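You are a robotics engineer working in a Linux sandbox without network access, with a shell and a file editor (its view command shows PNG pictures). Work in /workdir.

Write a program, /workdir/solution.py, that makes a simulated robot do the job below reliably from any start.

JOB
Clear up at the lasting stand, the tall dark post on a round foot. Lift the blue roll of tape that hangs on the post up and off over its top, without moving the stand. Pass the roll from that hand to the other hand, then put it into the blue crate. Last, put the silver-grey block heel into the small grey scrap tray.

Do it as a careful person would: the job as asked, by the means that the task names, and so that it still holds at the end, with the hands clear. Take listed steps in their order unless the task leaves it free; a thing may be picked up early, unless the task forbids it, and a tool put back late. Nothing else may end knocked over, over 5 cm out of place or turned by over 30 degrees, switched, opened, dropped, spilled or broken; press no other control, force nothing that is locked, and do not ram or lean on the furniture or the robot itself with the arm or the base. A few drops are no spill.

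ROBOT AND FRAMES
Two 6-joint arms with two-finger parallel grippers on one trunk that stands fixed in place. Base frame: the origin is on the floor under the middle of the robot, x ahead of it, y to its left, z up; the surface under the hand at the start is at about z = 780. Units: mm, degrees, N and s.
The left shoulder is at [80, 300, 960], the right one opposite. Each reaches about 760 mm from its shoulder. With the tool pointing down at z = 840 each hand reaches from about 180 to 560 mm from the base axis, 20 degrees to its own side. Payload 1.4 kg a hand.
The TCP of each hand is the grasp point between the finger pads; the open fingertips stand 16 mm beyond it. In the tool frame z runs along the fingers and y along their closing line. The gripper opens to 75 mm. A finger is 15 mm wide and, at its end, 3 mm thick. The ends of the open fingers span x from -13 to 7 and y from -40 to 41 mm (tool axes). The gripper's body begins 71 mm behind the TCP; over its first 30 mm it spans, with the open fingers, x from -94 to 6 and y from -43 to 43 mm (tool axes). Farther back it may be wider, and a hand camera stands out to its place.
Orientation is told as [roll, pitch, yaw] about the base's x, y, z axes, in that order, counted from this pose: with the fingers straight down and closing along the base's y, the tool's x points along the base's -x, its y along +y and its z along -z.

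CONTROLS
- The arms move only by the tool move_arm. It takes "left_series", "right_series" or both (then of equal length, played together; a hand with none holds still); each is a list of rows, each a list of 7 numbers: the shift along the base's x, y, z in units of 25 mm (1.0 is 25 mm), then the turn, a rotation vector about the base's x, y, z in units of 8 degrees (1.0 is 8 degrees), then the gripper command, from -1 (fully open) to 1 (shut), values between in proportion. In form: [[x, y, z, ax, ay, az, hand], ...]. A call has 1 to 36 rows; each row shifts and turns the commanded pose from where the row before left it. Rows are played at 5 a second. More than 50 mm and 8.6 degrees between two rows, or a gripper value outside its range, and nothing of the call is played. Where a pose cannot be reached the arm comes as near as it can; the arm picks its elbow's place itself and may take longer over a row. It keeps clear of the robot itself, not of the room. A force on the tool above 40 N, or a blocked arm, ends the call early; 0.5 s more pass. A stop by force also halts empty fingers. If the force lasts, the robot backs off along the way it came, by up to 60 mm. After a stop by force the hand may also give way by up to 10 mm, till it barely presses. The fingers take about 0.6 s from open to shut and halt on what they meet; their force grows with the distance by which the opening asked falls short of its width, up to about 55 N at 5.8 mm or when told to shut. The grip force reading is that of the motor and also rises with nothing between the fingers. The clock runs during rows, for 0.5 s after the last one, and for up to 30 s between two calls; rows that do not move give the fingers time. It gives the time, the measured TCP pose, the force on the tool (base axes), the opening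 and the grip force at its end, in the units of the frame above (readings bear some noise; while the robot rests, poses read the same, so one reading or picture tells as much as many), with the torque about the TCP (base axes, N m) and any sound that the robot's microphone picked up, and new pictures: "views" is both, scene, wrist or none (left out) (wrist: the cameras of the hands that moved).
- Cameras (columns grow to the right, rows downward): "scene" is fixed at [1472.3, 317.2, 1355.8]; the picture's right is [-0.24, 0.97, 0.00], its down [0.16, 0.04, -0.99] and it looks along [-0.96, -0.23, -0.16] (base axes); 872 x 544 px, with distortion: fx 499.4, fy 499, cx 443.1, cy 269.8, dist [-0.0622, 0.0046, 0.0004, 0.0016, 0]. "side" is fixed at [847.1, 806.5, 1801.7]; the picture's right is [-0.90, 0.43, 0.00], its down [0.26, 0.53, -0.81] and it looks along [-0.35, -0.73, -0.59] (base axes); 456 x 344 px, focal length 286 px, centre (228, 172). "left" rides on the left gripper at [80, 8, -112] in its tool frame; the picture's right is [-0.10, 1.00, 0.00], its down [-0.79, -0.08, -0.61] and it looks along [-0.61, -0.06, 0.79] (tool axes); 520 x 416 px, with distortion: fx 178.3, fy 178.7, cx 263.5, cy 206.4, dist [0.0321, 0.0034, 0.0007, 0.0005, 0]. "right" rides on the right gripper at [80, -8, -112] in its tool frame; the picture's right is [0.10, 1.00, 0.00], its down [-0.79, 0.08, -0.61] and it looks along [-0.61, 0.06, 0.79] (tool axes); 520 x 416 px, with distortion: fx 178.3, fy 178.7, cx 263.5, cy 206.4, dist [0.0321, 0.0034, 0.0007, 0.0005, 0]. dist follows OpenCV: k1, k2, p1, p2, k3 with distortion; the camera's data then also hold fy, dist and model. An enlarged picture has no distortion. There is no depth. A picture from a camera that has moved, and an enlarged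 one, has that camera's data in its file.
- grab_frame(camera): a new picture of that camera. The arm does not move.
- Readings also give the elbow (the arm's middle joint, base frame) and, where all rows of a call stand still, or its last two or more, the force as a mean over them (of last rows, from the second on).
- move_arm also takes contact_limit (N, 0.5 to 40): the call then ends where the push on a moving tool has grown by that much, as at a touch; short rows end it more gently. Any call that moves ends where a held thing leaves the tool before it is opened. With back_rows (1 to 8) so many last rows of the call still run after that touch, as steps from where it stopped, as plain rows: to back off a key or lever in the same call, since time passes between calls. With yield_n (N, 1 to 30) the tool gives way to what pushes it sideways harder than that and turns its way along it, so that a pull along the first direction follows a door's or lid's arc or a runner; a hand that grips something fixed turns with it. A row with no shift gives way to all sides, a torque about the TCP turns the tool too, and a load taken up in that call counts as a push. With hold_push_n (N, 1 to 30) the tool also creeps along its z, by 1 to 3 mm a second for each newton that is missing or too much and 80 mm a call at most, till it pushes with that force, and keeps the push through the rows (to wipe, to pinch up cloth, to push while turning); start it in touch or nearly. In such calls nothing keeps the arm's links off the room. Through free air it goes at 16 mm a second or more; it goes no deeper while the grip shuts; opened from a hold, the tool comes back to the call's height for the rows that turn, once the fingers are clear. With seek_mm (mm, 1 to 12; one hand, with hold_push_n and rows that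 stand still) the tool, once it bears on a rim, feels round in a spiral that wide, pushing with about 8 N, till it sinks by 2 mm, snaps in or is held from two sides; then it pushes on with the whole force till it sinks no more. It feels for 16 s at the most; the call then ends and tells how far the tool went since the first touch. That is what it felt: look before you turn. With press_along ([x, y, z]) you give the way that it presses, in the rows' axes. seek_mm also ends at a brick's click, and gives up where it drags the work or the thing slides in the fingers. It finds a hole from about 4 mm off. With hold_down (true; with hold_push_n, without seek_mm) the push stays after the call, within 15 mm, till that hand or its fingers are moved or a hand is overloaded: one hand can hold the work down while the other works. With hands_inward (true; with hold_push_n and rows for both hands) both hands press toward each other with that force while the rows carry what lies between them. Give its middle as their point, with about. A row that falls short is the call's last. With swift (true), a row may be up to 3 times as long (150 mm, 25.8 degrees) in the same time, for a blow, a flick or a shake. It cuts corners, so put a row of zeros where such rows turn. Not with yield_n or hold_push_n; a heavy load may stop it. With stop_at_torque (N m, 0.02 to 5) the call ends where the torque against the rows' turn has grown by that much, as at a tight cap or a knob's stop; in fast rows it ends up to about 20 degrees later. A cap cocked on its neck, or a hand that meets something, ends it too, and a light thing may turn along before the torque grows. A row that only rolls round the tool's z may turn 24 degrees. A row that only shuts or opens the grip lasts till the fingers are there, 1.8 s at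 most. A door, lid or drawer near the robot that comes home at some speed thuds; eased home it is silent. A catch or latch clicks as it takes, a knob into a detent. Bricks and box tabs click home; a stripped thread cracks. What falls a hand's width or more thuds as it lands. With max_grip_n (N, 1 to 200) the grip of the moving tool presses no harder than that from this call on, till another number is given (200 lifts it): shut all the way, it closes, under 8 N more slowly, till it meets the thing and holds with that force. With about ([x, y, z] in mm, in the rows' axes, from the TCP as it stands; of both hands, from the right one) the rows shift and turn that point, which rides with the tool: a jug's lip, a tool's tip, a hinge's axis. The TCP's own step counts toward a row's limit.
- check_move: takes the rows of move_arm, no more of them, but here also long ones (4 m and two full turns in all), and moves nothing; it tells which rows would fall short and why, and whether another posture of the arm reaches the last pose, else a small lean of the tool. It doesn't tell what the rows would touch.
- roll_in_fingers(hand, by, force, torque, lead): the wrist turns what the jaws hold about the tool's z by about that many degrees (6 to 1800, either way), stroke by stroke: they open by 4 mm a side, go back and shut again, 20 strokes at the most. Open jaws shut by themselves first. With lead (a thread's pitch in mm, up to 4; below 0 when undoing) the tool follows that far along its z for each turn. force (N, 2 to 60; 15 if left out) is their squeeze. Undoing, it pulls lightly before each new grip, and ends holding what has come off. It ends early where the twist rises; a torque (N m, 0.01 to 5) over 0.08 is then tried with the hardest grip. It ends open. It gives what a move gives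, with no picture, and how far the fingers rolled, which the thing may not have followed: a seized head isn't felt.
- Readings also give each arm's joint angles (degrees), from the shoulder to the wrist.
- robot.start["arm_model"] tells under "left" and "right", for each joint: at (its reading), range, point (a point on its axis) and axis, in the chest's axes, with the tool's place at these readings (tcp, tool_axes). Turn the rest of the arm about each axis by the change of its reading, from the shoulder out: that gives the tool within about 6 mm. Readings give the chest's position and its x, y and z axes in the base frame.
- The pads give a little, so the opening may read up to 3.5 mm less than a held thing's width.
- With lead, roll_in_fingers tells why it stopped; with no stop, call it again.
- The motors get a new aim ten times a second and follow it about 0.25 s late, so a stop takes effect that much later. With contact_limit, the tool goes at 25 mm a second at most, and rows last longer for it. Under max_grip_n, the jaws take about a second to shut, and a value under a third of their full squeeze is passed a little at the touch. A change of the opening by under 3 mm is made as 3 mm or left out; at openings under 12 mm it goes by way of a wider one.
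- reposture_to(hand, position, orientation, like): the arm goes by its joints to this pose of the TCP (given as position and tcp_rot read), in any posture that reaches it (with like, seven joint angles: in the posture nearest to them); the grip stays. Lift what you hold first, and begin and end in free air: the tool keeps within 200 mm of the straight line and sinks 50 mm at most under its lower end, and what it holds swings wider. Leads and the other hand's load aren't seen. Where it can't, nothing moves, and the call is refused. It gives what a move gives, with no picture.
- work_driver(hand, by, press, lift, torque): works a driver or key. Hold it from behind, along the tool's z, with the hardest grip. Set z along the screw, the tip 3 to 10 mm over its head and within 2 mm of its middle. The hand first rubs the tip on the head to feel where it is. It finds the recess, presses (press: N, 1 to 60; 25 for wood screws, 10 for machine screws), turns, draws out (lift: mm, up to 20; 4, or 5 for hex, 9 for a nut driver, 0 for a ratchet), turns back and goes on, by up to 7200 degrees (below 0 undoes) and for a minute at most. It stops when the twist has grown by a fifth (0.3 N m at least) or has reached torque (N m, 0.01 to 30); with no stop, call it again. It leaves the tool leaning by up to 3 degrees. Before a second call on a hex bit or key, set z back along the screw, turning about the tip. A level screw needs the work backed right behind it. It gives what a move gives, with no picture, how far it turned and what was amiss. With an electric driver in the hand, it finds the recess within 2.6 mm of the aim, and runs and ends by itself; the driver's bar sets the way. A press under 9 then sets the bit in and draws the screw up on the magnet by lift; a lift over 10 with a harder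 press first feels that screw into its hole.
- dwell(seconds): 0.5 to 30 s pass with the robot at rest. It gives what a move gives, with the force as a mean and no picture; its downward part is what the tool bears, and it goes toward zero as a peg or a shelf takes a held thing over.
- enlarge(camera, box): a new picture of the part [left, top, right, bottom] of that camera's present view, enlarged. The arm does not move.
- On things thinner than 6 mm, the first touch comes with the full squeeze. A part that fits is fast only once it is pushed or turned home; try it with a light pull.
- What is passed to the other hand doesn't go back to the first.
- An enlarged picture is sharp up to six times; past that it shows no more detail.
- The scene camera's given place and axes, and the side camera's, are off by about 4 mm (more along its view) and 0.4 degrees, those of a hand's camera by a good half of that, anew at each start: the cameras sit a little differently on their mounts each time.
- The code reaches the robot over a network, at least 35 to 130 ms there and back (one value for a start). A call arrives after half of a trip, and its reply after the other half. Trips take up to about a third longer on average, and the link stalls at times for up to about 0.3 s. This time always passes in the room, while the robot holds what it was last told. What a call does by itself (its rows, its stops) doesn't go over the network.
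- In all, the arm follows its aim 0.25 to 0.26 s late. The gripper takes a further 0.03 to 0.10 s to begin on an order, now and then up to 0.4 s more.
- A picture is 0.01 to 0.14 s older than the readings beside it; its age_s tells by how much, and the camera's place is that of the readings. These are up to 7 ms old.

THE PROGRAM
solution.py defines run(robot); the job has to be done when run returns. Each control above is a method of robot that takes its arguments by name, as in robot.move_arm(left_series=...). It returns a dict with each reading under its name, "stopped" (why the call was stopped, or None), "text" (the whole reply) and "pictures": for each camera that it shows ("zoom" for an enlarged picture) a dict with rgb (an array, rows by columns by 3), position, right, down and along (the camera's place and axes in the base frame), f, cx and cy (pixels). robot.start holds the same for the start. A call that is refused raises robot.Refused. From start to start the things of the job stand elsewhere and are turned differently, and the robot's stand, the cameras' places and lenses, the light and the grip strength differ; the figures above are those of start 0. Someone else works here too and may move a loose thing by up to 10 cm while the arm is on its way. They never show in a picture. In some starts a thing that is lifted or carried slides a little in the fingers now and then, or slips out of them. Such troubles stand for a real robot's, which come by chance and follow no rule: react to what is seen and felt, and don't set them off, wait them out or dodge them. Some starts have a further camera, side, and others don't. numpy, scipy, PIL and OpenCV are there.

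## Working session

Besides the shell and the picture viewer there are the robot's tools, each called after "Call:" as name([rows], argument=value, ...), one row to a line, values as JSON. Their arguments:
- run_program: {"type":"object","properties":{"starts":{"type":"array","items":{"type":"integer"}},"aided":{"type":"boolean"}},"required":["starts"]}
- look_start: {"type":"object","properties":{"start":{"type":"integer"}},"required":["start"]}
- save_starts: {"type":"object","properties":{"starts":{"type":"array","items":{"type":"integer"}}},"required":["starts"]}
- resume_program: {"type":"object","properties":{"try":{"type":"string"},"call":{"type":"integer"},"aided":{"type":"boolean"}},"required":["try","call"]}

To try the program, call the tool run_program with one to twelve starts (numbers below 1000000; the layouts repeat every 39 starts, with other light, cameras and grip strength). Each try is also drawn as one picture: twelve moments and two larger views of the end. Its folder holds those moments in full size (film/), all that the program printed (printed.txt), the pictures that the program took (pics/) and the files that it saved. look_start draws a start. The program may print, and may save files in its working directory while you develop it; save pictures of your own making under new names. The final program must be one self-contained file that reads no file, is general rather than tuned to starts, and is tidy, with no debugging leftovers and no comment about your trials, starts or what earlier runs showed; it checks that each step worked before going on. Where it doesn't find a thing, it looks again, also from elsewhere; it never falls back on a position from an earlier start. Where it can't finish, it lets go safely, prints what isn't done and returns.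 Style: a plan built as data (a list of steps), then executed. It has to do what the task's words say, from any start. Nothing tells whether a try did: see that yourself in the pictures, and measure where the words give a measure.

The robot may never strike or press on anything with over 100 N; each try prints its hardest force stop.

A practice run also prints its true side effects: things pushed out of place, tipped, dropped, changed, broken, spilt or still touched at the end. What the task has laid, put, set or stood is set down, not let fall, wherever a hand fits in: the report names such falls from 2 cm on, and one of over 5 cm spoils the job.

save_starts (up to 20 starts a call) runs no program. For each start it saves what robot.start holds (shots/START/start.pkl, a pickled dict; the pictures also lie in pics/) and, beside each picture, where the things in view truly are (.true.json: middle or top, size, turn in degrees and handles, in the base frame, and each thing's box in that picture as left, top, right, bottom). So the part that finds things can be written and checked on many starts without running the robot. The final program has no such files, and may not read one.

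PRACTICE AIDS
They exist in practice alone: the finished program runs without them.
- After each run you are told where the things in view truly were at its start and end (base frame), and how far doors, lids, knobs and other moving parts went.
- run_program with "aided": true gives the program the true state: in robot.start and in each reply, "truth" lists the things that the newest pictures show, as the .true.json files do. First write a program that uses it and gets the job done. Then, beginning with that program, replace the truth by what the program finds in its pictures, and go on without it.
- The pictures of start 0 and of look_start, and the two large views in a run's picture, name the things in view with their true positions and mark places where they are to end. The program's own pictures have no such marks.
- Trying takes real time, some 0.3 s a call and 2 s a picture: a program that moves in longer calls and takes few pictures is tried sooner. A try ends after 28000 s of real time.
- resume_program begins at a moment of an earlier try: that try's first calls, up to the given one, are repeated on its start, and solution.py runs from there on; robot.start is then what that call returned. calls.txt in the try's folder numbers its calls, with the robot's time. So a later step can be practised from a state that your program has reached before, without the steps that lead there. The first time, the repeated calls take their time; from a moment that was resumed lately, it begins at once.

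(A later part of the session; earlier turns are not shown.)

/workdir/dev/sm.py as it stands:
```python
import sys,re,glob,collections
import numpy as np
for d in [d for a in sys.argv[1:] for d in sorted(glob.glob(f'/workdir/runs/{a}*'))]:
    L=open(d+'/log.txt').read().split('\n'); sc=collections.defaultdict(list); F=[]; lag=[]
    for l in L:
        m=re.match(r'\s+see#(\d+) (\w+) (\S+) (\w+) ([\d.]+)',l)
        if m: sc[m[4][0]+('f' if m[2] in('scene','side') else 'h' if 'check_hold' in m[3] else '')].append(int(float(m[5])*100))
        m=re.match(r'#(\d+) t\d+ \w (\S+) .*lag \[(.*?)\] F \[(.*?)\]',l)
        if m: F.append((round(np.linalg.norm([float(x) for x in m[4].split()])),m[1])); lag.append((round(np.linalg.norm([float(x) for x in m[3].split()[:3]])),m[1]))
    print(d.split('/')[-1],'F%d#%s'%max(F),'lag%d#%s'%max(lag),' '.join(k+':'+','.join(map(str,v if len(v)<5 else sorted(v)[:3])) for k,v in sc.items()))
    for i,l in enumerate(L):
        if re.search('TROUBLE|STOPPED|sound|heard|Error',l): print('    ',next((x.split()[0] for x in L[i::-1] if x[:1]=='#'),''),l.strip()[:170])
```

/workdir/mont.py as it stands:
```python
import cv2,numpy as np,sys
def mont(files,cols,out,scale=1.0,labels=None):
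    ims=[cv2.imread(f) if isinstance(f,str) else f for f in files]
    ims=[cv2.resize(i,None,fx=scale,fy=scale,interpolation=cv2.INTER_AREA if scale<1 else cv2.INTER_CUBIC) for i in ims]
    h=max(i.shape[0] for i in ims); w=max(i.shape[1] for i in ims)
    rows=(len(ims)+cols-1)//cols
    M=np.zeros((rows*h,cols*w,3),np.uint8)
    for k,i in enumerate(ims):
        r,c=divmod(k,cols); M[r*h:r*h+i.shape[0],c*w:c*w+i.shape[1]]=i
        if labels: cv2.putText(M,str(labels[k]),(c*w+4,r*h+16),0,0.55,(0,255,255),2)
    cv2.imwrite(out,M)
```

Call:
run_program(starts=[2,3,4,5,6,7,8,9], aided=true)

```text
start 2: the program ran to its end; ended at 231 s after 129 calls; force stops 0; side effects: none; picture: runs/011_start2/film.png
truly, at the start (base frame, mm): masking tape middle [513.0, -341.0, 1235.0], turned -92.0 degrees; last crate middle [590.0, 250.0, 865.0], turned 0.0 degrees; block heel middle [493.0, -236.0, 816.0], turned -32.0 degrees; scrap tray middle [466.0, 2.0, 800.0], turned -83.0 degrees; lasting stand middle [511.0, -345.0, 1015.0], turned -90.0 degrees; insole board offcut middle [477.0, 43.0, 785.0], turned -34.0 degrees; staple carton flap middle [449.0, 545.0, 782.0], turned to 86.0 degrees (shut 0.0, open 88.0); staple carton middle [505.0, 581.0, 791.0], turned -147.0 degrees; insole board offcut middle [452.0, 0.0, 785.0], turned -1.0 degrees; insole board offcut middle [487.0, -36.0, 785.0], turned -16.0 degrees; magazine cover middle [495.0, 623.0, 799.0], slid to 0.0 (shut 0.0, open 105.0); air coupler middle [392.0, 671.0, 800.0], turned 99.0 degrees; sponge middle [550.0, -610.0, 796.0]; safety foot middle [612.0, 672.0, 796.0], slid to -0.0 (shut 0.0, open 5.0); stapler trigger middle [536.0, 693.0, 800.0], turned to -0.0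 degrees (shut 0.0, open 24.0); two-strap shoe last middle [720.0, 650.0, 832.0], turned 77.0 degrees
truly, at the end (base frame, mm): masking tape middle [627.0, 219.0, 796.0], turned -24.0 degrees; last crate middle [590.0, 250.0, 865.0], turned 0.0 degrees; block heel middle [477.0, 7.0, 811.0], turned 7.0 degrees; scrap tray middle [466.0, 2.0, 800.0], turned -83.0 degrees; lasting stand middle [511.0, -345.0, 1015.0], turned -90.0 degrees; stand wing screw middle [536.0, -315.0, 1235.0], turned to 0.3 degrees (shut 0.0, open 180.0); stand pin middle [511.0, -345.0, 1268.0], turned to 0.5 degrees (shut 0.0, open 360.0); staple carton flap middle [449.0, 545.0, 782.0], turned to 86.0 degrees (shut 0.0, open 88.0); insole board offcut middle [477.0, 43.0, 785.0], turned -34.0 degrees; insole board offcut middle [487.0, -36.0, 785.0], turned -16.0 degrees; insole board offcut middle [452.0, 0.0, 785.0], turned -1.0 degrees; staple strip middle [498.0, 567.0, 784.0], turned -147.0 degrees; staple strip middle [486.0, 580.0, 784.0], turned -147.0 degrees; staple carton middle [505.0, 581.0, 791.0], turned -147.0 degrees; magazine cover middle [495.0, 623.0, 799.0], slid to 0.0 (shut 0.0, open 105.0); air coupler middle [392.0, 671.0, 800.0], turned 99.0 degrees
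truly, parts that move: staple carton flap turns from 0 (shut) to 88 (open) degrees: 86 at the start, 86 to 86 on the way, 86 at the end; magazine cover slides from 0 (shut) to 105 (open) mm: 0 at the start, 0 to 0 on the way, 0 at the end; safety foot slides from 0 (shut) to 5 (open) mm: -0 at the start, -0 to -0 on the way, -0 at the end; stapler trigger turns from 0 (shut) to 24 (open) degrees: -0 at the start, -0 to -0 on the way, -0 at the end; stand wing screw turns from 0 (shut) to 180 (open) degrees: 0.4 at the start, 0.3 to 0.4 on the way, 0.3 at the end; stand pin turns from 0 (shut) to 360 (open) degrees: 0.5 at the start, 0.5 to 0.5 on the way, 0.5 at the end

start 3: the program ran to its end; ended at 94 s after 59 calls; force stops 0; side effects: tape roll is still touched; picture: runs/011_start3/film.png
truly, at the start (base frame, mm): masking tape middle [613.0, -291.0, 1235.0], turned -92.0 degrees; last crate middle [690.0, 300.0, 865.0], turned 0.0 degrees; block heel middle [593.0, -186.0, 816.0], turned -32.0 degrees; scrap tray middle [571.0, -13.0, 800.0], turned -102.0 degrees; lasting stand middle [611.0, -295.0, 1015.0], turned -90.0 degrees; insole board offcut middle [578.0, -56.0, 785.0], turned -35.0 degrees; insole board offcut middle [557.0, -10.0, 785.0], turned -20.0 degrees; sponge middle [650.0, -560.0, 796.0]; insole board offcut middle [595.0, 22.0, 785.0], turned -53.0 degrees; staple carton flap middle [549.0, 595.0, 782.0], turned to 86.0 degrees (shut 0.0, open 88.0); cement brush middle [510.0, -660.0, 788.0], turned 86.0 degrees; stand wing screw middle [636.0, -265.0, 1235.0], turned to 0.4 degrees (shut 0.0, open 180.0); stand pin middle [611.0, -295.0, 1268.0], turned to 0.5 degrees (shut 0.0, open 360.0); staple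 strip middle [598.0, 617.0, 784.0], turned -147.0 degrees; staple strip middle [586.0, 630.0, 784.0], turned -147.0 degrees
truly, at the end (base frame, mm): masking tape middle [610.0, -295.0, 1324.0], turned -100.0 degrees; last crate middle [690.0, 300.0, 865.0], turned 0.0 degrees; block heel middle [593.0, -186.0, 816.0], turned -32.0 degrees; scrap tray middle [571.0, -13.0, 800.0], turned -102.0 degrees; stand pin middle [611.0, -295.0, 1268.0], turned to 0.5 degrees (shut 0.0, open 360.0); stand wing screw middle [636.0, -265.0, 1235.0], turned to 0.4 degrees (shut 0.0, open 180.0); staple carton flap middle [549.0, 595.0, 782.0], turned to 86.0 degrees (shut 0.0, open 88.0)
truly, parts that move: staple carton flap turns from 0 (shut) to 88 (open) degrees: 86 at the start, 86 to 86 on the way, 86 at the end; stand wing screw turns from 0 (shut) to 180 (open) degrees: 0.4 at the start, 0.4 to 0.4 on the way, 0.4 at the end; stand pin turns from 0 (shut) to 360 (open) degrees: 0.5 at the start, 0.5 to 0.5 on the way, 0.5 at the end; magazine cover slides from 0 (shut) to 105 (open) mm: 0 at the start, 0 to 0 on the way, 0 at the end
lift the roll off the post: the right arm can't reach
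lift the roll off the post: the right arm can't reach
lift the roll off the post: the right arm can't reach

start 4: the program ran to its end; ended at 246 s after 141 calls; force stops 0; side effects: none; picture: runs/011_start4/film.png
truly, at the start (base frame, mm): masking tape middle [513.0, -341.0, 1235.0], turned -92.0 degrees; last crate middle [590.0, 250.0, 865.0], turned 0.0 degrees; block heel middle [493.0, -236.0, 816.0], turned -32.0 degrees; scrap tray middle [435.0, -69.0, 800.0], turned -135.0 degrees; lasting stand middle [511.0, -345.0, 1015.0], turned -90.0 degrees; insole board offcut middle [418.0, -109.0, 785.0], turned -68.0 degrees; staple carton flap middle [449.0, 545.0, 782.0], turned to 86.0 degrees (shut 0.0, open 88.0); insole board offcut middle [425.0, -59.0, 785.0], turned -53.0 degrees; staple carton middle [505.0, 581.0, 791.0], turned -147.0 degrees; insole board offcut middle [474.0, -52.0, 785.0], turned -86.0 degrees; magazine cover middle [495.0, 623.0, 799.0], slid to 0.0 (shut 0.0, open 105.0); air coupler middle [392.0, 671.0, 800.0], turned 99.0 degrees; stapler trigger middle [536.0, 693.0, 800.0], turned to -0.0 degrees (shut 0.0, open 24.0); sponge middle [550.0, -610.0, 796.0]; two-strap shoe last middle [720.0, 650.0, 832.0], turned 77.0 degrees; stand wing screw middle [536.0, -315.0, 1235.0], turned to 0.4 degrees (shut 0.0, open 180.0)
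truly, at the end (base frame, mm): masking tape middle [641.0, 225.0, 796.0], turned -7.0 degrees; last crate middle [590.0, 250.0, 865.0], turned 0.0 degrees; block heel middle [439.0, -74.0, 811.0], turned -46.0 degrees; scrap tray middle [435.0, -69.0, 800.0], turned -135.0 degrees; lasting stand middle [511.0, -345.0, 1015.0], turned -90.0 degrees; stand wing screw middle [536.0, -315.0, 1235.0], turned to 0.3 degrees (shut 0.0, open 180.0); insole board offcut middle [418.0, -109.0, 785.0], turned -68.0 degrees; stand pin middle [511.0, -345.0, 1268.0], turned to 0.5 degrees (shut 0.0, open 360.0); insole board offcut middle [425.0, -59.0, 785.0], turned -53.0 degrees; staple carton flap middle [449.0, 545.0, 782.0], turned to 86.0 degrees (shut 0.0, open 88.0); insole board offcut middle [474.0, -52.0, 785.0], turned -86.0 degrees; staple strip middle [498.0, 567.0, 784.0], turned -147.0 degrees; staple strip middle [486.0, 580.0, 784.0], turned -147.0 degrees; staple carton middle [505.0, 581.0, 791.0], turned -147.0 degrees; magazine cover middle [495.0, 623.0, 799.0], slid to 0.0 (shut 0.0, open 105.0); air coupler middle [392.0, 671.0, 800.0], turned 99.0 degrees
truly, parts that move: staple carton flap turns from 0 (shut) to 88 (open) degrees: 86 at the start, 86 to 86 on the way, 86 at the end; magazine cover slides from 0 (shut) to 105 (open) mm: 0 at the start, 0 to 0 on the way, 0 at the end; stapler trigger turns from 0 (shut) to 24 (open) degrees: -0 at the start, -0 to -0 on the way, -0 at the end; stand wing screw turns from 0 (shut) to 180 (open) degrees: 0.4 at the start, 0.3 to 0.4 on the way, 0.3 at the end; stand pin turns from 0 (shut) to 360 (open) degrees: 0.5 at the start, 0.5 to 0.5 on the way, 0.5 at the end
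put the heel into the tray: the heel isn't where it was

start 5: the program ran to its end; ended at 266 s after 169 calls; force stops 0; side effects: none; picture: runs/011_start5/film.png
truly, at the start (base frame, mm): masking tape middle [563.0, -341.0, 1235.0], turned -92.0 degrees; last crate middle [640.0, 250.0, 865.0], turned 0.0 degrees; block heel middle [543.0, -236.0, 816.0], turned -32.0 degrees; scrap tray middle [586.0, -73.0, 800.0], turned -17.0 degrees; lasting stand middle [561.0, -345.0, 1015.0], turned -90.0 degrees; insole board offcut middle [553.0, -46.0, 785.0], turned 32.0 degrees; staple carton flap middle [499.0, 545.0, 782.0], turned to 86.0 degrees (shut 0.0, open 88.0); staple strip middle [548.0, 567.0, 784.0], turned -147.0 degrees; staple strip middle [536.0, 580.0, 784.0], turned -147.0 degrees; sponge middle [600.0, -610.0, 796.0]; staple carton middle [555.0, 581.0, 791.0], turned -147.0 degrees; stand wing screw middle [586.0, -315.0, 1235.0], turned to 0.4 degrees (shut 0.0, open 180.0); air coupler middle [442.0, 671.0, 800.0], turned 99.0 degrees; magazine cover middle [545.0, 623.0, 799.0], slid to 0.0 (shut 0.0, open 105.0); stand pin middle [561.0, -345.0, 1268.0], turned to 0.5 degrees (shut 0.0, open 360.0); cement brush middle [460.0, -710.0, 788.0], turned 86.0 degrees
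truly, at the end (base frame, mm): masking tape middle [675.0, 247.0, 796.0], turned 27.0 degrees; last crate middle [640.0, 250.0, 865.0], turned 0.0 degrees; block heel middle [591.0, -67.0, 811.0], turned 67.0 degrees; scrap tray middle [586.0, -73.0, 800.0], turned -17.0 degrees; insole board offcut middle [553.0, -46.0, 785.0], turned 32.0 degrees; insole board offcut middle [629.0, -70.0, 785.0], turned 50.0 degrees; lasting stand middle [561.0, -345.0, 1015.0], turned -90.0 degrees; staple carton flap middle [499.0, 545.0, 782.0], turned to 86.0 degrees (shut 0.0, open 88.0); stand wing screw middle [586.0, -315.0, 1235.0], turned to 0.3 degrees (shut 0.0, open 180.0); staple strip middle [548.0, 567.0, 784.0], turned -147.0 degrees; staple strip middle [536.0, 580.0, 784.0], turned -147.0 degrees; staple carton middle [555.0, 581.0, 791.0], turned -147.0 degrees; air coupler middle [442.0, 671.0, 800.0], turned 99.0 degrees
truly, parts that move: staple carton flap turns from 0 (shut) to 88 (open) degrees: 86 at the start, 86 to 86 on the way, 86 at the end; stand wing screw turns from 0 (shut) to 180 (open) degrees: 0.4 at the start, 0.3 to 0.4 on the way, 0.3 at the end; magazine cover slides from 0 (shut) to 105 (open) mm: 0 at the start, 0 to 0 on the way, 0 at the end; stand pin turns from 0 (shut) to 360 (open) degrees: 0.5 at the start, 0.5 to 0.5 on the way, 0.5 at the end; stapler trigger turns from 0 (shut) to 24 (open) degrees: -0 at the start, -0 to -0 on the way, -0 at the end
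put the heel into the tray: the heel isn't seen in the tray
put the heel into the tray: the heel isn't seen before the hand
put the heel into the tray: the heel isn't seen before the hand

start 6: the program ran to its end; ended at 226 s after 133 calls; force stops 0; side effects: none; picture: runs/011_start6/film.png
truly, at the start (base frame, mm): masking tape middle [513.0, -441.0, 1235.0], turned -92.0 degrees; last crate middle [590.0, 150.0, 865.0], turned 0.0 degrees; block heel middle [493.0, -336.0, 816.0], turned -32.0 degrees; scrap tray middle [475.0, -172.0, 800.0], turned -128.0 degrees; staple carton flap middle [449.0, 445.0, 782.0], turned to 86.0 degrees (shut 0.0, open 88.0); insole board offcut middle [463.0, -214.0, 785.0], turned -61.0 degrees; staple strip middle [486.0, 480.0, 784.0], turned -147.0 degrees; staple strip middle [498.0, 467.0, 784.0], turned -147.0 degrees; staple carton middle [505.0, 481.0, 791.0], turned -147.0 degrees; insole board offcut middle [464.0, -163.0, 785.0], turned -46.0 degrees; magazine cover middle [495.0, 523.0, 799.0], slid to 0.0 (shut 0.0, open 105.0); lasting stand middle [511.0, -445.0, 1015.0], turned -90.0 degrees; air coupler middle [392.0, 571.0, 800.0], turned 99.0 degrees; stapler trigger middle [536.0, 593.0, 800.0], turned to -0.0 degrees (shut 0.0, open 24.0); air stapler middle [507.0, 594.0, 801.0], turned 99.0 degrees; safety foot middle [612.0, 572.0, 796.0], slid to -0.0 (shut 0.0, open 5.0)
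truly, at the end (base frame, mm): masking tape middle [624.0, 121.0, 796.0], turned -1.0 degrees; last crate middle [590.0, 150.0, 865.0], turned 0.0 degrees; block heel middle [485.0, -174.0, 811.0], turned -34.0 degrees; scrap tray middle [475.0, -172.0, 800.0], turned -128.0 degrees; insole board offcut middle [463.0, -214.0, 785.0], turned -61.0 degrees; lasting stand middle [511.0, -445.0, 1015.0], turned -90.0 degrees; insole board offcut middle [464.0, -163.0, 785.0], turned -46.0 degrees; staple carton flap middle [449.0, 445.0, 782.0], turned to 86.0 degrees (shut 0.0, open 88.0); stand wing screw middle [536.0, -415.0, 1235.0], turned to 0.4 degrees (shut 0.0, open 180.0); insole board offcut middle [512.0, -151.0, 785.0], turned -78.0 degrees; stand pin middle [511.0, -445.0, 1268.0], turned to 0.5 degrees (shut 0.0, open 360.0); staple carton middle [505.0, 481.0, 791.0], turned -147.0 degrees; magazine cover middle [495.0, 523.0, 799.0], slid to 0.0 (shut 0.0, open 105.0); air coupler middle [392.0, 571.0, 800.0], turned 99.0 degrees; stapler trigger middle [536.0, 593.0, 800.0], turned to -0.0 degrees (shut 0.0, open 24.0); air stapler middle [507.0, 594.0, 801.0], turned 99.0 degrees
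truly, parts that move: staple carton flap turns from 0 (shut) to 88 (open) degrees: 86 at the start, 86 to 86 on the way, 86 at the end; magazine cover slides from 0 (shut) to 105 (open) mm: 0 at the start, 0 to 0 on the way, 0 at the end; stapler trigger turns from 0 (shut) to 24 (open) degrees: -0 at the start, -0 to -0 on the way, -0 at the end; safety foot slides from 0 (shut) to 5 (open) mm: -0 at the start, -0 to -0 on the way, -0 at the end; stand wing screw turns from 0 (shut) to 180 (open) degrees: 0.4 at the start, 0.4 to 0.4 on the way, 0.4 at the end; stand pin turns from 0 (shut) to 360 (open) degrees: 0.5 at the start, 0.5 to 0.5 on the way, 0.5 at the end

start 7: the program ran to its end; ended at 290 s after 182 calls; force stops 0; side effects: none; picture: runs/011_start7/film.png
truly, at the start (base frame, mm): masking tape middle [513.0, -341.0, 1235.0], turned -92.0 degrees; last crate middle [590.0, 250.0, 865.0], turned 0.0 degrees; block heel middle [493.0, -236.0, 816.0], turned -32.0 degrees; scrap tray middle [408.0, -49.0, 800.0], turned 70.0 degrees; lasting stand middle [511.0, -345.0, 1015.0], turned -90.0 degrees; insole board offcut middle [380.0, -81.0, 785.0], turned 119.0 degrees; staple carton flap middle [449.0, 545.0, 782.0], turned to 86.0 degrees (shut 0.0, open 88.0); insole board offcut middle [421.0, -54.0, 785.0], turned 152.0 degrees; staple carton middle [505.0, 581.0, 791.0], turned -147.0 degrees; insole board offcut middle [407.0, -6.0, 785.0], turned 137.0 degrees; magazine cover middle [495.0, 623.0, 799.0], slid to 0.0 (shut 0.0, open 105.0); air coupler middle [392.0, 671.0, 800.0], turned 99.0 degrees; sponge middle [550.0, -610.0, 796.0]; stapler trigger middle [536.0, 693.0, 800.0], turned to -0.0 degrees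 (shut 0.0, open 24.0); two-strap shoe last middle [720.0, 650.0, 832.0], turned 77.0 degrees; stand wing screw middle [536.0, -315.0, 1235.0], turned to 0.4 degrees (shut 0.0, open 180.0)
truly, at the end (base frame, mm): masking tape middle [640.0, 221.0, 796.0], turned 42.0 degrees; last crate middle [590.0, 250.0, 865.0], turned 0.0 degrees; block heel middle [413.0, -46.0, 812.0], turned -22.0 degrees; scrap tray middle [408.0, -49.0, 800.0], turned 70.0 degrees; lasting stand middle [511.0, -345.0, 1015.0], turned -90.0 degrees; stand wing screw middle [536.0, -315.0, 1235.0], turned to 0.2 degrees (shut 0.0, open 180.0); insole board offcut middle [380.0, -81.0, 785.0], turned 119.0 degrees; stand pin middle [511.0, -345.0, 1268.0], turned to 0.5 degrees (shut 0.0, open 360.0); insole board offcut middle [421.0, -54.0, 785.0], turned 152.0 degrees; staple carton flap middle [449.0, 545.0, 782.0], turned to 86.0 degrees (shut 0.0, open 88.0); insole board offcut middle [407.0, -6.0, 785.0], turned 137.0 degrees; staple strip middle [498.0, 567.0, 784.0], turned -147.0 degrees; staple strip middle [486.0, 580.0, 784.0], turned -147.0 degrees; staple carton middle [505.0, 581.0, 791.0], turned -147.0 degrees; magazine cover middle [495.0, 623.0, 799.0], slid to 0.0 (shut 0.0, open 105.0); air coupler middle [392.0, 671.0, 800.0], turned 99.0 degrees
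truly, parts that move: staple carton flap turns from 0 (shut) to 88 (open) degrees: 86 at the start, 86 to 86 on the way, 86 at the end; magazine cover slides from 0 (shut) to 105 (open) mm: 0 at the start, 0 to 0 on the way, 0 at the end; stapler trigger turns from 0 (shut) to 24 (open) degrees: -0 at the start, -0 to -0 on the way, -0 at the end; stand wing screw turns from 0 (shut) to 180 (open) degrees: 0.4 at the start, 0.2 to 0.4 on the way, 0.2 at the end; stand pin turns from 0 (shut) to 360 (open) degrees: 0.5 at the start, 0.5 to 0.5 on the way, 0.5 at the end
put the heel into the tray: the heel isn't seen in the tray
put the heel into the tray: the heel isn't seen before the hand

start 8: the program ran to its end; ended at 231 s after 132 calls; force stops 0; side effects: none; picture: runs/011_start8/film.png
truly, at the start (base frame, mm): masking tape middle [513.0, -341.0, 1235.0], turned -92.0 degrees; last crate middle [590.0, 250.0, 865.0], turned 0.0 degrees; block heel middle [493.0, -236.0, 816.0], turned -32.0 degrees; scrap tray middle [523.0, -7.0, 800.0], turned 83.0 degrees; lasting stand middle [511.0, -345.0, 1015.0], turned -90.0 degrees; insole board offcut middle [512.0, 35.0, 785.0], turned 150.0 degrees; staple carton middle [505.0, 581.0, 791.0], turned -147.0 degrees; insole board offcut middle [537.0, -9.0, 785.0], turned 165.0 degrees; insole board offcut middle [503.0, -44.0, 785.0], turned 132.0 degrees; magazine cover middle [495.0, 623.0, 799.0], slid to 0.0 (shut 0.0, open 105.0); air coupler middle [392.0, 671.0, 800.0], turned 99.0 degrees; sponge middle [550.0, -610.0, 796.0]; two-strap shoe last middle [720.0, 650.0, 832.0], turned 77.0 degrees; stand wing screw middle [536.0, -315.0, 1235.0], turned to 0.4 degrees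 (shut 0.0, open 180.0); air stapler middle [507.0, 694.0, 801.0], turned 99.0 degrees; stand pin middle [511.0, -345.0, 1268.0], turned to 0.5 degrees (shut 0.0, open 360.0)
truly, at the end (base frame, mm): masking tape middle [648.0, 219.0, 796.0], turned 41.0 degrees; last crate middle [590.0, 250.0, 865.0], turned 0.0 degrees; block heel middle [532.0, -2.0, 812.0], turned -10.0 degrees; scrap tray middle [523.0, -7.0, 800.0], turned 83.0 degrees; lasting stand middle [511.0, -345.0, 1015.0], turned -90.0 degrees; stand wing screw middle [536.0, -315.0, 1235.0], turned to 0.4 degrees (shut 0.0, open 180.0); stand pin middle [511.0, -345.0, 1268.0], turned to 0.5 degrees (shut 0.0, open 360.0); staple carton flap middle [449.0, 545.0, 782.0], turned to 86.0 degrees (shut 0.0, open 88.0); insole board offcut middle [503.0, -44.0, 785.0], turned 132.0 degrees; insole board offcut middle [512.0, 35.0, 785.0], turned 150.0 degrees; staple strip middle [498.0, 567.0, 784.0], turned -147.0 degrees; staple strip middle [486.0, 580.0, 784.0], turned -147.0 degrees; staple carton middle [505.0, 581.0, 791.0], turned -147.0 degrees; insole board offcut middle [537.0, -8.0, 785.0], turned 165.0 degrees; magazine cover middle [495.0, 623.0, 799.0], slid to 0.0 (shut 0.0, open 105.0); air coupler middle [392.0, 671.0, 800.0], turned 99.0 degrees
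truly, parts that move: magazine cover slides from 0 (shut) to 105 (open) mm: 0 at the start, 0 to 0 on the way, 0 at the end; stand wing screw turns from 0 (shut) to 180 (open) degrees: 0.4 at the start, 0.4 to 0.4 on the way, 0.4 at the end; stand pin turns from 0 (shut) to 360 (open) degrees: 0.5 at the start, 0.5 to 0.5 on the way, 0.5 at the end; staple carton flap turns from 0 (shut) to 88 (open) degrees: 86 at the start, 86 to 86 on the way, 86 at the end

start 9: the program ran to its end; ended at 326 s after 198 calls; force stops 0; side effects: none; picture: runs/011_start9/film.png
truly, at the start (base frame, mm): masking tape middle [563.0, -241.0, 1235.0], turned -92.0 degrees; last crate middle [640.0, 350.0, 865.0], turned 0.0 degrees; block heel middle [543.0, -136.0, 816.0], turned -32.0 degrees; scrap tray middle [501.0, 83.0, 800.0], turned -155.0 degrees; lasting stand middle [561.0, -245.0, 1015.0], turned -90.0 degrees; insole board offcut middle [495.0, 96.0, 785.0], turned -73.0 degrees; sponge middle [600.0, -510.0, 796.0]; insole board offcut middle [471.0, 52.0, 785.0], turned -88.0 degrees; insole board offcut middle [543.0, 85.0, 785.0], turned -106.0 degrees; cement brush middle [460.0, -610.0, 788.0], turned 86.0 degrees; cement pot middle [590.0, -630.0, 808.0], turned -90.0 degrees; stand wing screw middle [586.0, -215.0, 1235.0], turned to 0.4 degrees (shut 0.0, open 180.0); staple carton flap middle [499.0, 645.0, 782.0], turned to 86.0 degrees (shut 0.0, open 88.0); stand pin middle [561.0, -245.0, 1268.0], turned to 0.5 degrees (shut 0.0, open 360.0)
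truly, at the end (base frame, mm): masking tape middle [663.0, 359.0, 796.0], turned 79.0 degrees; last crate middle [640.0, 350.0, 865.0], turned 0.0 degrees; block heel middle [509.0, 88.0, 811.0], turned 92.0 degrees; scrap tray middle [501.0, 83.0, 800.0], turned -155.0 degrees; insole board offcut middle [471.0, 52.0, 785.0], turned -88.0 degrees; insole board offcut middle [491.0, 95.0, 785.0], turned -77.0 degrees; insole board offcut middle [543.0, 85.0, 785.0], turned -106.0 degrees; lasting stand middle [561.0, -245.0, 1015.0], turned -90.0 degrees; stand wing screw middle [586.0, -215.0, 1235.0], turned to 0.3 degrees (shut 0.0, open 180.0)
truly, parts that move: stand wing screw turns from 0 (shut) to 180 (open) degrees: 0.4 at the start, 0.3 to 0.4 on the way, 0.3 at the end; staple carton flap turns from 0 (shut) to 88 (open) degrees: 86 at the start, 86 to 86 on the way, 86 at the end; stand pin turns from 0 (shut) to 360 (open) degrees: 0.5 at the start, 0.5 to 0.5 on the way, 0.5 at the end; magazine cover slides from 0 (shut) to 105 (open) mm: 0 at the start, 0 to 0 on the way, 0 at the end
pass the roll to the other hand: the left arm can't reach
pass the roll to the other hand: the left arm can't reach
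put the heel into the tray: the heel isn't seen in the tray
put the heel into the tray: the heel isn't seen in the tray
put the heel into the tray: the heel isn't seen before the hand
```

```bash
cd /workdir/dev && python3 sm.py 011
```

```text
011_start2 F9#73 lag14#39 Cf:95,88 Rf:71,86 Pf:55 C:79,76,82 R:75,75,77 Rh:65,66,72 Ph:51,56,59 T:56,80,74,67 H:30,36,45 Hf:83,76 Hh:74,72
011_start3 F8#43 lag8#59 Cf:79 Rf:66,86 Pf:56 C:83,74,85 R:63,80,98,95 Rh:87,93,95 Ph:60,61,64
     #41 TROUBLE the right arm can't reach
     #50 TROUBLE the right arm can't reach
     #59 TROUBLE the right arm can't reach
011_start4 F10#77 lag15#134 Cf:91,84 Rf:69,87 Pf:53 C:86,74,83 R:66,72,75 Rh:56,67,71 Ph:61,56,56 T:61,74,69,70 H:24,26,38 Hf:84,74 Hh:73,74
     #102 TROUBLE the heel isn't where it was
011_start5 F14#133 lag16#129 Cf:81,72 Rf:69,86 Pf:56 C:80,78,80 R:32,52,56 Rh:37,59,66 Ph:66,60,62 T:57,80,82,65 H:23,25,28 Hf:81,79 Hh:73,73
     #134 TROUBLE the heel isn't seen in the tray
     #147 TROUBLE the heel isn't seen before the hand
     #162 TROUBLE the heel isn't seen before the hand
011_start6 F16#74 lag15#73 Cf:93,85 Rf:67,86 Pf:56 C:88,75,79 R:42,43,71 Rh:65,69,84 Ph:65,60,64 T:62,85,77,72 H:39,43,64 Hf:87,76 Hh:76,80
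011_start7 F11#81 lag20#82 Cf:90,84 Rf:68,87 Pf:48 C:84,73,85 R:73,79,81 Rh:62,72,81 Ph:63,59,64 T:67,72,72 H:38,40,55 Hf:87,77 Hh:75,77,76,78
     #133 TROUBLE the heel isn't seen in the tray
     #140 TROUBLE the heel isn't seen before the hand
011_start8 F12#79 lag15#125 Cf:84,78 Rf:93,94 Pf:55 C:86,74,84 R:76,78,85 Rh:40,64,76 Ph:62,59,61 T:56,83,76,66 H:28,34,36 Hf:85,76 Hh:75,71
011_start9 F9#93 lag30#53 Cf:80,68 Rf:61,25,72,76 Pf:64 C:78,68,79 R:75,78,80 Rh:42,43,60 Ph:40,30,49 T:51,74,76 H:28,35,39 Hf:91,73 Hh:80,80,81,83
     #49 TROUBLE the left arm can't reach
     #51 TROUBLE the left arm can't reach
     #56 TROUBLE the left arm can't reach
     #58 TROUBLE the left arm can't reach
     #139 TROUBLE the heel isn't seen in the tray
     #178 TROUBLE the heel isn't seen in the tray
     #192 TROUBLE the heel isn't seen before the hand
```

```bash
cd /workdir/runs && sed -n '/^#2[0-9] /,/^#43 /p' 011_start3/log.txt | cut -c1-190 | tail -32; echo; sed -n '/^#4[2-9] /,/^#62 /p' 011_start9/log.txt | cut -c1-190 | head -36
```

```text
#20 t45 r set_opening<grasp<take_hanging_roll 0 [ 471.5 -345.  1294.1] lag [ 1.  -1.1 -2.1  0.   0.2  0.2] F [1.  0.1 2.7] w 60.1
#21 t52 r travel<travel<grasp 25 [ 493.3 -215.9 1214.7] lag [ 1.   3.2 -5.2 -0.4  0.6 -0.1] F [ 0.2 -1.8  1.4] w 60.1
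  see#22 right sight<spot<grasp ROLL 0.98 [ 608.7 -290.3 1230.1] n [-0.45, -0.49, 0.75] d [-4.6  0.5 -1.2  1.8  1.6 -1.8]
#23 t53 r slide<grasp<take_hanging_roll 2 [ 510.7 -219.2 1213.2] lag [ 2.1 -0.  -1.5  0.1 -0.  -0.4] F [-3.5 -1.5 -1.7] w 60.1
#24 t55 r slide<grasp<take_hanging_roll 3 [ 524.3 -232.8 1218.1] lag [ 3.6  0.7 -0.8  0.3  0.1  0.2] F [-4.2 -1.5 -2.1] w 60.1
#25 t56 r slide<grasp<take_hanging_roll 2 [ 535.7 -238.4 1221. ] lag [ 4.1 -0.4 -1.5  0.1  0.1  0.4] F [-4.2 -1.3 -2.2] w 60.1
  see#26 right sight<spot<grasp ROLL 0.95 [ 609.3 -293.3 1230.4] n [-0.45, -0.49, 0.75] d [ 0.6 -3.   0.3  0.8  0.8 -1.6]
#27 t58 r slide<grasp<take_hanging_roll 2 [ 550.1 -248.5 1224.9] lag [ 2.6  0.1 -3.   0.2 -0.   0.1] F [-3.8 -0.9 -2.8] w 60.1
#28 t59 r slide<grasp<take_hanging_roll 2 [ 557.6 -255.3 1224. ] lag [ 3.1  0.1 -2.4  0.3 -0.   0. ] F [-5.7 -0.9 -2.2] w 60.1
#29 t60 r slide<grasp<take_hanging_roll 2 [ 566.8 -261.  1226.2] lag [ 2.4 -0.1 -3.2 -0.   0.1 -0.1] F [-4.4 -0.9 -2.1] w 60.1
#30 t62 r set_opening<grasp<take_hanging_roll 0 [ 566.9 -261.2 1226.9] lag [ 2.3  0.1 -3.9 -0.1  0.3 -0.1] F [-2.8 -0.7  1.1] w 24.6
  see#31 right check_hold<centre_on_post<lift_off ROLL 0.87 [ 609.5 -292.7 1230.4] n [-0.45, -0.49, 0.75] d [ 0.2  0.6 -0.   0.5  0.6 -1.2]
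  see#31 right check_hold<centre_on_post<lift_off POST 0.61 [ 607.3 -297.2 1275.6] n [0.01, -0.01, 1.0] d [ 0.7 -0.9  0.2  0.4  0.5 -0. ]
#32 t64 r slide<lift_off<run 4 [ 565.7 -262.1 1230.9] lag [ 2.8  0.1 -2.5 -0.7  1.   0. ] F [-4.7 -2.  -0.9] w 24.6
#33 t66 r slide<lift_off<run 6 [ 565.4 -263.4 1239.3] lag [ 2.8  0.4 -1.5 -0.7  0.8  0.4] F [-3.2 -1.3 -2. ] w 24.6
#34 t68 r slide<lift_off<run 5 [ 565.7 -263.7 1246.4] lag [ 1.9  0.3  0.8 -0.2  0.1  0.4] F [-4.1 -2.3 -2.6] w 24.6
  see#35 right check_hold<centre_on_post<lift_off ROLL 0.93 [ 608.8 -295.  1246.8] n [-0.21, -0.23, 0.95] d [ 0.2 -0.1 -0.2 -0.4 -0.4  1.4]
  see#35 right check_hold<centre_on_post<lift_off POST 0.60 [ 606.5 -296.9 1275.2] n [0.0, -0.0, 1.0] d [ 0.1  0.  -0.2  0.2  0.1 -0. ]
#36 t71 r slide<lift_off<run 6 [ 565.3 -263.7 1257.6] lag [ 0.5 -0.7  2.3 -0.  -0.6  0.2] F [-0.2  0.4 -0.2] w 24.6
#37 t73 r slide<lift_off<run 6 [ 564.  -265.2 1264.1] lag [-0.3 -1.   7.1 -0.  -1.   0.2] F [-4.6 -1.3 -3.2] w 24.6
  see#38 right check_hold<centre_on_post<lift_off ROLL 0.95 [ 607.2 -296.2 1261.9] n [0.0, -0.0, 1.0] d [ 0.1  0.4 -0.4  0.1 -0.1 -1.3]
  see#38 right check_hold<centre_on_post<lift_off POST 0.64 [ 601.  -296.5 1275.4] n [-0.06, 0.01, 1.0] d [-5.3  0.4  0.  -0.3 -3.5  0. ]
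#39 t75 r slide<lift_off<run 3 [ 562.9 -266.1 1286.5] lag [-0.1 -1.3  3.9 -0.2 -0.6  0.2] F [-5.1 -1.7 -3.9] w 24.6
#40 t76 r slide<lift_off<run 2 [ 562.4 -266.6 1299.9] lag [ 0.7 -1.2  3.3 -0.2 -0.5  0.2] F [-4.9 -2.  -5.1] w 24.6
#41 t78 r slide<lift_off<run 4 [ 563.  -266.7 1322. ] lag [ 0.8 -0.9  3.6 -0.1 -0.4  0.3] F [-5.1 -2.4 -5.2] w 24.6
TROUBLE the right arm can't reach
  see#42 right check_hold<centre_on_post<lift_off ROLL 0.96 [ 606.4 -297.8 1320.4] n [-0.0, 0.0, 1.0] d [ 0.3 -0.1  0.2  0.1 -0.1 -1. ]
  see#42 right check_hold<centre_on_post<lift_off POST 0.67 [ 609.7 -297.4 1276.9] n [0.01, -0.0, 1.0] d [ 3.4 -0.   1.5  0.2  0.7  0. ]
#43 t80 r slide<lift_off<run 1 [ 563.7 -266.3 1322. ] lag [ 0.1 -1.1  3.6 -0.1 -0.4  0.3] F [-4.8 -2.8 -6. ] w 24.6

#42 t78 r slide<lift_off<run 2 [ 509.8 -221.  1298. ] lag [-0.3 -0.6  7.7  0.2 -1.   0. ] F [-2.9 -1.3 -3.8] w 24.6
#43 t79 r slide<lift_off<run 4 [ 510.3 -220.8 1319.8] lag [-0.7 -0.4  8.1  0.3 -1.3  0. ] F [-2.5 -1.7 -4.8] w 24.6
#44 t81 r slide<lift_off<run 5 [ 510.1 -220.2 1356. ] lag [-1.  -0.7  6.3  0.4 -1.4 -0.1] F [-2.1 -1.7 -5.3] w 24.6
  see#45 right check_hold<hand_over<run ROLL 0.92 [ 562.3 -230.  1353.4] n [0.0, 0.0, 1.0] d [-0.1  0.2  0.3  0.   0.   0.8]
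#46 t92 r travel<travel<hand_over 28 [511.4 -76.  927.8] lag [ 0.8 -0.2  9.4  0.9 -2.1  0.3] F [0.5 0.7 1. ] w 24.6
  see#47 right check_hold<hand_over<run ROLL 0.87 [556.5 -51.3 919.3] n [0.07, 0.13, 0.99] d [-0.9 -0.3  0.6  0.9  0.2  2.1]
#48 t95 l set_opening<grasp<hand_over 0 [ 321.   299.6 1017.4] lag [-1.5  0.1 -1.8 -0.2  0.  -0.1] F [ 1.9 -0.7  1.7] w 44.9
#49 t101 l travel<travel<grasp 19 [542.4  28.5 991.4] lag [ 2.  -3.6 -5.2 -0.2  0.4 -0.5] F [-6.5  3.8 -2.7] w 44.9
  see#50 left sight<spot<grasp ROLL 0.85 [563.2 -62.5 928.9] n [0.07, 0.1, 0.99] d [  6.7 -11.1   9.6   0.9  -0.3  -6.7]
TROUBLE the left arm can't reach
#51 t102 l set_opening<grasp<hand_over 0 [542.4  28.4 991.5] lag [ 2.  -3.5 -5.3 -0.2  0.4 -0.5] F [-6.9  3.6 -2.2] w 44.9
TROUBLE the left arm can't reach
  see#52 right check_hold<hand_over<run ROLL 0.43 [546.  -59.1 917. ] n [0.21, 0.34, 0.92] d [-17.3   3.4 -11.9 -14.1   8.   -0.4]
#53 t110 r travel<travel<hand_over 14 [479.   24.2 962. ] lag [ 0.1  3.7 29.5  3.2 -3.9  0.5] F [ 0.3 -1.2 -3.7] w 24.6
  see#54 right check_hold<hand_over<run ROLL 0.89 [519.2  58.2 958.1] n [0.04, -0.0, 1.0] d [ 9.3  9.6  2.9 13.1 -5.8 -0.2]
#55 t113 l set_opening<grasp<hand_over 0 [542.6  27.9 992.1] lag [ 1.8 -3.  -5.9 -0.   0.5 -0.5] F [-4.3  2.9 -2.4] w 44.9
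#56 t117 l travel<travel<grasp 11 [ 492.2  111.  1034. ] lag [ 0.2  2.8  5.5 -0.1 -0.7  0.1] F [ 2.3 -0.9 -0.6] w 44.9
  see#57 left sight<spot<grasp ROLL 0.81 [529.   50.8 967.3] n [0.05, -0.04, 1.0] d [ 9.9 -7.4  9.2  2.2  0.6 -1.5]
TROUBLE the left arm can't reach
#58 t119 l set_opening<grasp<hand_over 0 [ 492.3  111.  1034.1] lag [ 0.1  2.8  5.4 -0.1 -0.7  0.1] F [ 1.7 -1.4 -0.3] w 44.9
TROUBLE the left arm can't reach
  see#59 right check_hold<hand_over<run ROLL 0.67 [525.4  39.  960.1] n [0.03, -0.04, 1.0] d [ -3.6 -11.8  -7.2  -0.3  -1.    0.8]
#60 t126 r travel<travel<hand_over 12 [450.1  36.1 972.8] lag [-0.2  1.5 17.3  1.3 -2.6  0.3] F [ 0.1  0.7 -3.7] w 24.6
  see#61 right check_hold<hand_over<run ROLL 0.42 [465.1  80.4 966.6] n [0.03, 0.08, 1.0] d [-4.  -0.6 -4.4 -4.3  0.8  1.9]
#62 t129 l set_opening<grasp<hand_over 0 [ 492.6  111.2 1034.8] lag [-0.2  2.6  4.7 -0.1 -0.6  0.1] F [ 2.  -1.1 -0.3] w 44.9
```

```bash
cd /workdir/runs && sed -n '/^#9[0-9] /,/^#106 /p' 011_start4/log.txt | cut -c1-190 | tail -22; echo; sed -n '/^#12[5-9] /,/^#148 /p' 011_start5/log.txt | cut -c1-190 | head -40; cat ../dev/ov.py
```

```text
#95 t176 r travel<travel<look_at 11 [ 428.5 -145.8 1006.3] lag [-0.1 -0.1 -0.6 -0.5  0.1 -0.2] F [-4.1 -4.  -2.1] w 54.5
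  see#96 right sight<spot<find HEEL 0.92 [ 490.6 -236.4  836. ] n [0.04, -0.02, 1.0] d [ -4.8  -3.4 -13.2   1.3   2.2  -0.4]
#97 t180 r set_opening<grasp<pick_up 0 [ 428.7 -146.6 1006.5] lag [-0.4  0.7 -0.8 -0.5  0.1 -0.2] F [ 0.  -0.8  0. ] w 74.5
#98 t184 r travel<travel<grasp 11 [ 486.9 -252.2  907.7] lag [ 1.3  0.9 -2.1  0.2  0.3  0.2] F [-4.8 -0.6 -1.5] w 74.5
  see#99 right sight<spot<grasp HEEL 0.80 [ 492.  -238.5  834.8] n [0.03, -0.01, 1.0] d [ 1.4 -2.2 -1.2  0.3  1.4 -0.3]
#100 t186 r slide<grasp<pick_up 2 [ 493.2 -251.4  894.3] lag [-2.2  2.4 -6.6 -0.3  0.8 -0. ] F [ 0.6 -0.6  2.1] w 74.5
#101 t187 r slide<grasp<pick_up 3 [ 491.5 -245.2  871.6] lag [-2.7  0.3 -5.1 -0.4  0.7 -0.1] F [ 0.9 -0.2  1.5] w 74.5
#102 t188 r slide<grasp<pick_up 2 [ 490.7 -245.2  860.5] lag [-1.6  0.  -5.4 -0.4  0.6 -0.1] F [0.6 0.  1.2] w 74.5
  see#103 right sight<spot<grasp HEEL 0.24 [ 521.  -210.4  843.4] n [0.01, -0.0, 1.0] d [ 28.9  28.1   8.6  -0.2   0.4 -70.3]
  see#104 right search<spot<grasp HEEL 0.88 [ 436.6 -307.2  834.9] n [0.0, 0.0, 1.0] d [-1.   0.8 -2.1 -0.2  0.   2.1]
  see#105 right sight<search<spot HEEL 0.88 [ 436.6 -307.1  834.4] n [0.0, 0.01, 1.0] d [ 0.   0.1 -0.5 -0.4  0.2 -0.1]
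TROUBLE the heel isn't where it was
#106 t191 r set_opening<grasp<pick_up 0 [ 490.6 -245.1  860.3] lag [-1.5 -0.1 -5.2 -0.4  0.6 -0.1] F [ 0.  -0.1  1.7] w 74.5

#125 t216 r lower_till_borne<set_down<put_into 1 [603.1 -67.3 856.4] lag [-0.   2.5 -6.6  0.2  0.2  0. ] F [ 0.1 -0.2  1. ] w 58.4
#126 t217 r lower_till_borne<set_down<put_into 1 [603.9 -67.3 852.9] lag [-0.7  2.5 -7.1  0.2  0.3 -0. ] F [ 0.4 -0.2  0.7] w 58.4
#127 t218 r lower_till_borne<set_down<put_into 1 [604.3 -66.7 848.9] lag [-0.9  2.  -7.1  0.1  0.4  0.1] F [0.5 0.9 0.4] w 58.4
#128 t219 r lower_till_borne<set_down<put_into 1 [605.1 -66.6 848.7] lag [ -1.7   1.9 -10.8   0.    0.7   0. ] F [1.  0.1 2.7] w 58.4
#129 t220 r lower_till_borne<set_down<put_into 1 [607. -67. 849.] lag [ -3.6   2.2 -15.   -0.3   1.2   0.1] F [7.6 1.7 3.8] w 58.4
#130 t221 r lower_till_borne<set_down<put_into 1 [606.7 -66.3 848.7] lag [-3.3  1.5 -7.7 -0.3  1.2  0.1] F [ 1.7 -0.5  2.1] w 58.4
#131 t223 r set_opening<let_go<set_down 0 [606.5 -66.7 847.8] lag [-3.   2.  -6.9 -0.2  1.1  0.1] F [1.6 1.1 1. ] w 72.0
#132 t224 r slide<let_go<set_down 2 [599.  -71.2 840.9] lag [ 1.4  0.7  9.7  0.4 -0.6  0.3] F [ 4.4  0.5 -1.3] w 72.0
#133 t226 r slide<let_go<set_down 4 [596.  -81.1 874.3] lag [ 1.7 -1.2  6.8  0.5 -0.6  0.2] F [13.1  4.   0.6] w 72.0
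#134 t228 r slide<let_go<set_down 4 [ 587.5 -103.   899.3] lag [-1.3 -0.8  5.5  0.5 -0.1  0.3] F [ 5.9  2.2 -0.7] w 72.0
  see#135 right sight<spot<put_into HEEL 0.58 [604. -71. 859.] n [0.04, 0.08, 1.0] d [-1.8 -1.8  2.1 -4.4  2.3 -1.5]
  see#136 right search<spot<put_into HEEL 0.84 [607.2 -65.  854.7] n [0.04, 0.08, 1.0] d [-30.4  42.3  17.7  -5.4  -0.7 -67.6]
  see#137 right sight<search<spot HEEL 0.58 [604.3 -70.6 858.7] n [0.04, 0.08, 1.0] d [-2.9 -5.6  4.  -4.6  2.3 -4. ]
  see#138 right sight<search<spot HEEL 0.35 [643.1 -98.5 830.1] n [-0.01, -0.01, 1.0] d [ 2.2  3.3 -2.   0.4 -0.4 -0.4]
TROUBLE the heel isn't seen in the tray
#139 t233 r travel<travel<look_at 6 [ 565.6 -129.2  966.2] lag [-0.9 -0.7  6.2  0.5 -0.7  0.3] F [ 3.3  1.2 -0.3] w 72.0
  see#140 right sight<spot<find HEEL 0.76 [603.1 -66.5 854.4] n [0.06, 0.11, 0.99] d [-2.7  2.7 -2.4 -6.3  3.4 -2.4]
#141 t235 r set_opening<grasp<pick_up 0 [ 565.4 -128.9  966.3] lag [-0.7 -1.   6.1  0.3 -0.6  0. ] F [5.2 1.4 0.4] w 75.2
#142 t238 r travel<travel<grasp 4 [ 583.6 -113.9  910.6] lag [ 1.   0.3 -5.1 -0.2  0.1  0.5] F [-3.8 -0.7  0.1] w 75.2
  see#143 right sight<spot<grasp HEEL 0.74 [604.3 -62.4 856.1] n [0.06, 0.11, 0.99] d [ 1.2  4.1  1.7 -6.1  3.3 -0.1]
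#144 t239 r slide<grasp<pick_up 3 [ 587.4 -101.2  894.7] lag [ 2.9  1.2 -4.1 -0.2 -0.1 -0.1] F [-6.6 -1.9 -0.7] w 75.2
#145 t241 r slide<grasp<pick_up 2 [595.4 -90.8 883.8] lag [ 0.7  2.  -4.8  0.   0.1 -0.3] F [-1.1 -0.5  1. ] w 75.2
#146 t242 r slide<grasp<pick_up 2 [598.3 -81.2 878.4] lag [-1.4  1.1 -9.9 -0.4  0.9 -0.4] F [-1.5 -0.4  0.6] w 75.2
#147 t243 r slide<settle<grasp 1 [597.6 -81.5 871.3] lag [-2.   0.9 -6.9 -0.2  0.6 -0.1] F [-0.5 -0.1  0.6] w 75.2
  see#148 right sight<spot<grasp HEEL 0.55 [608.1 -63.5 857.4] n [0.04, 0.09, 0.99] d [ 3.8 -1.1  1.3 -5.1  3.  13.2]
  see#149 right search<spot<grasp HEEL 0.59 [619.1 -42.7 849.8] n [0.02, 0.06, 1.0] d [ 61.4  28.5  12.8  -3.7  -1.6 -91.6]
  see#150 right sight<search<spot HEEL 0.61 [607.9 -62.2 856.7] n [0.06, 0.11, 0.99] d [-11.2 -19.5   6.9  -6.    3.3   1. ]
  see#151 right sight<search<spot HEEL 0.29 [557.5 -78.6 841.4] n [0.02, -0.01, 1.0] d [ 1.1 -7.7  5.2  0.6  1.   2.4]
  see#152 right sight<search<spot HEEL 0.36 [646.5 -93.1 831.3] n [-0.01, 0.01, 1.0] d [ 1.9  4.1 -1.8 -0.4 -0.5 -1.2]
TROUBLE the heel isn't seen before the hand
#153 t246 r set_opening<grasp<pick_up 0 [597.5 -81.5 871.1] lag [-1.9  0.9 -6.7 -0.2  0.6 -0.1] F [-1.3 -0.7  0.4] w 75.2
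#154 t248 r slide<grasp<pick_up 5 [ 584.7 -107.8  892.9] lag [-0.3 -0.6  7.4  0.6 -0.6  0.3] F [ 5.1  1.1 -0.3] w 75.2
#155 t252 r travel<travel<look_at 7 [ 565.7 -128.5  980. ] lag [ 0.2 -0.2  9.8  0.4 -0.8 -0.2] F [-0.2  0.7 -1.5] w 75.2
  see#156 right sight<spot<find HEEL 0.78 [601.6 -66.5 855.8] n [0.06, 0.11, 0.99] d [-2.7 -4.1 -0.4 -6.3  3.6  0.1]
#157 t254 r set_opening<grasp<pick_up 0 [ 565.8 -128.5  980.3] lag [ 0.1 -0.2  9.5  0.4 -0.8 -0.1] F [ 0.7  0.4 -2. ] w 75.2
#158 t257 r travel<travel<grasp 4 [ 581.1 -114.3  912.4] lag [ 2.   0.9 -5.4 -0.3 -0.2  0.4] F [-5.  -0.5  0. ] w 75.2
  see#159 right sight<spot<grasp HEEL 0.76 [604.2 -62.6 856.3] n [0.06, 0.11, 0.99] d [ 2.6  3.9  0.5 -6.2  3.3 -0.3]
#160 t259 r slide<grasp<pick_up 3 [ 589.  -101.7  895.2] lag [ 2.   2.  -4.6 -0.3 -0.2 -0.1] F [-5.6 -2.4  0. ] w 75.2
#161 t260 r slide<grasp<pick_up 2 [593.3 -89.2 884.5] lag [ 1.8  1.1 -5.9 -0.3  0.3 -0.4] F [-4.9 -1.9  0.3] w 75.2
#162 t261 r slide<grasp<pick_up 2 [595.  -83.4 872. ] lag [ 3.2  2.4 -4.7 -0.3 -0.1 -0.2] F [-6.6 -2.1 -0.3] w 75.2
import sys,glob,cv2; sys.path.append('/workdir')
from mont import mont
ims=[]
for a in sys.argv[1:]:
    if '_' in a: run=a; continue
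    f=glob.glob(f'/workdir/runs/{run}/o{int(a):03d}*.jpg')[0]; i=cv2.imread(f); s=min(520/i.shape[1],417/i.shape[0]); ims.append(cv2.resize(i,None,fx=s,fy=s,interpolation=cv2.INTER_AREA))
mont(ims,min(4,len(ims)),'/workdir/v/a.png',.9)
```

```bash
cd /workdir/dev && python3 ov.py 011_start5 135 136 140 148 011_start9 52 61 38 50
```

```text
Traceback (most recent call last):
  File "/workdir/dev/ov.py", line 6, in <module>
    f=glob.glob(f'/workdir/runs/{run}/o{int(a):03d}*.jpg')[0]; i=cv2.imread(f); s=min(520/i.shape[1],417/i.shape[0]); ims.append(cv2.resize(i,None,fx=s,fy=s,interpolation=cv2.INTER_AREA))
      ~~~~~~~~~~~~~~~~~~~~~~~~~~~~~~~~~~~~~~~~~~~~~~~~~~~~^^^
IndexError: list index out of range
```

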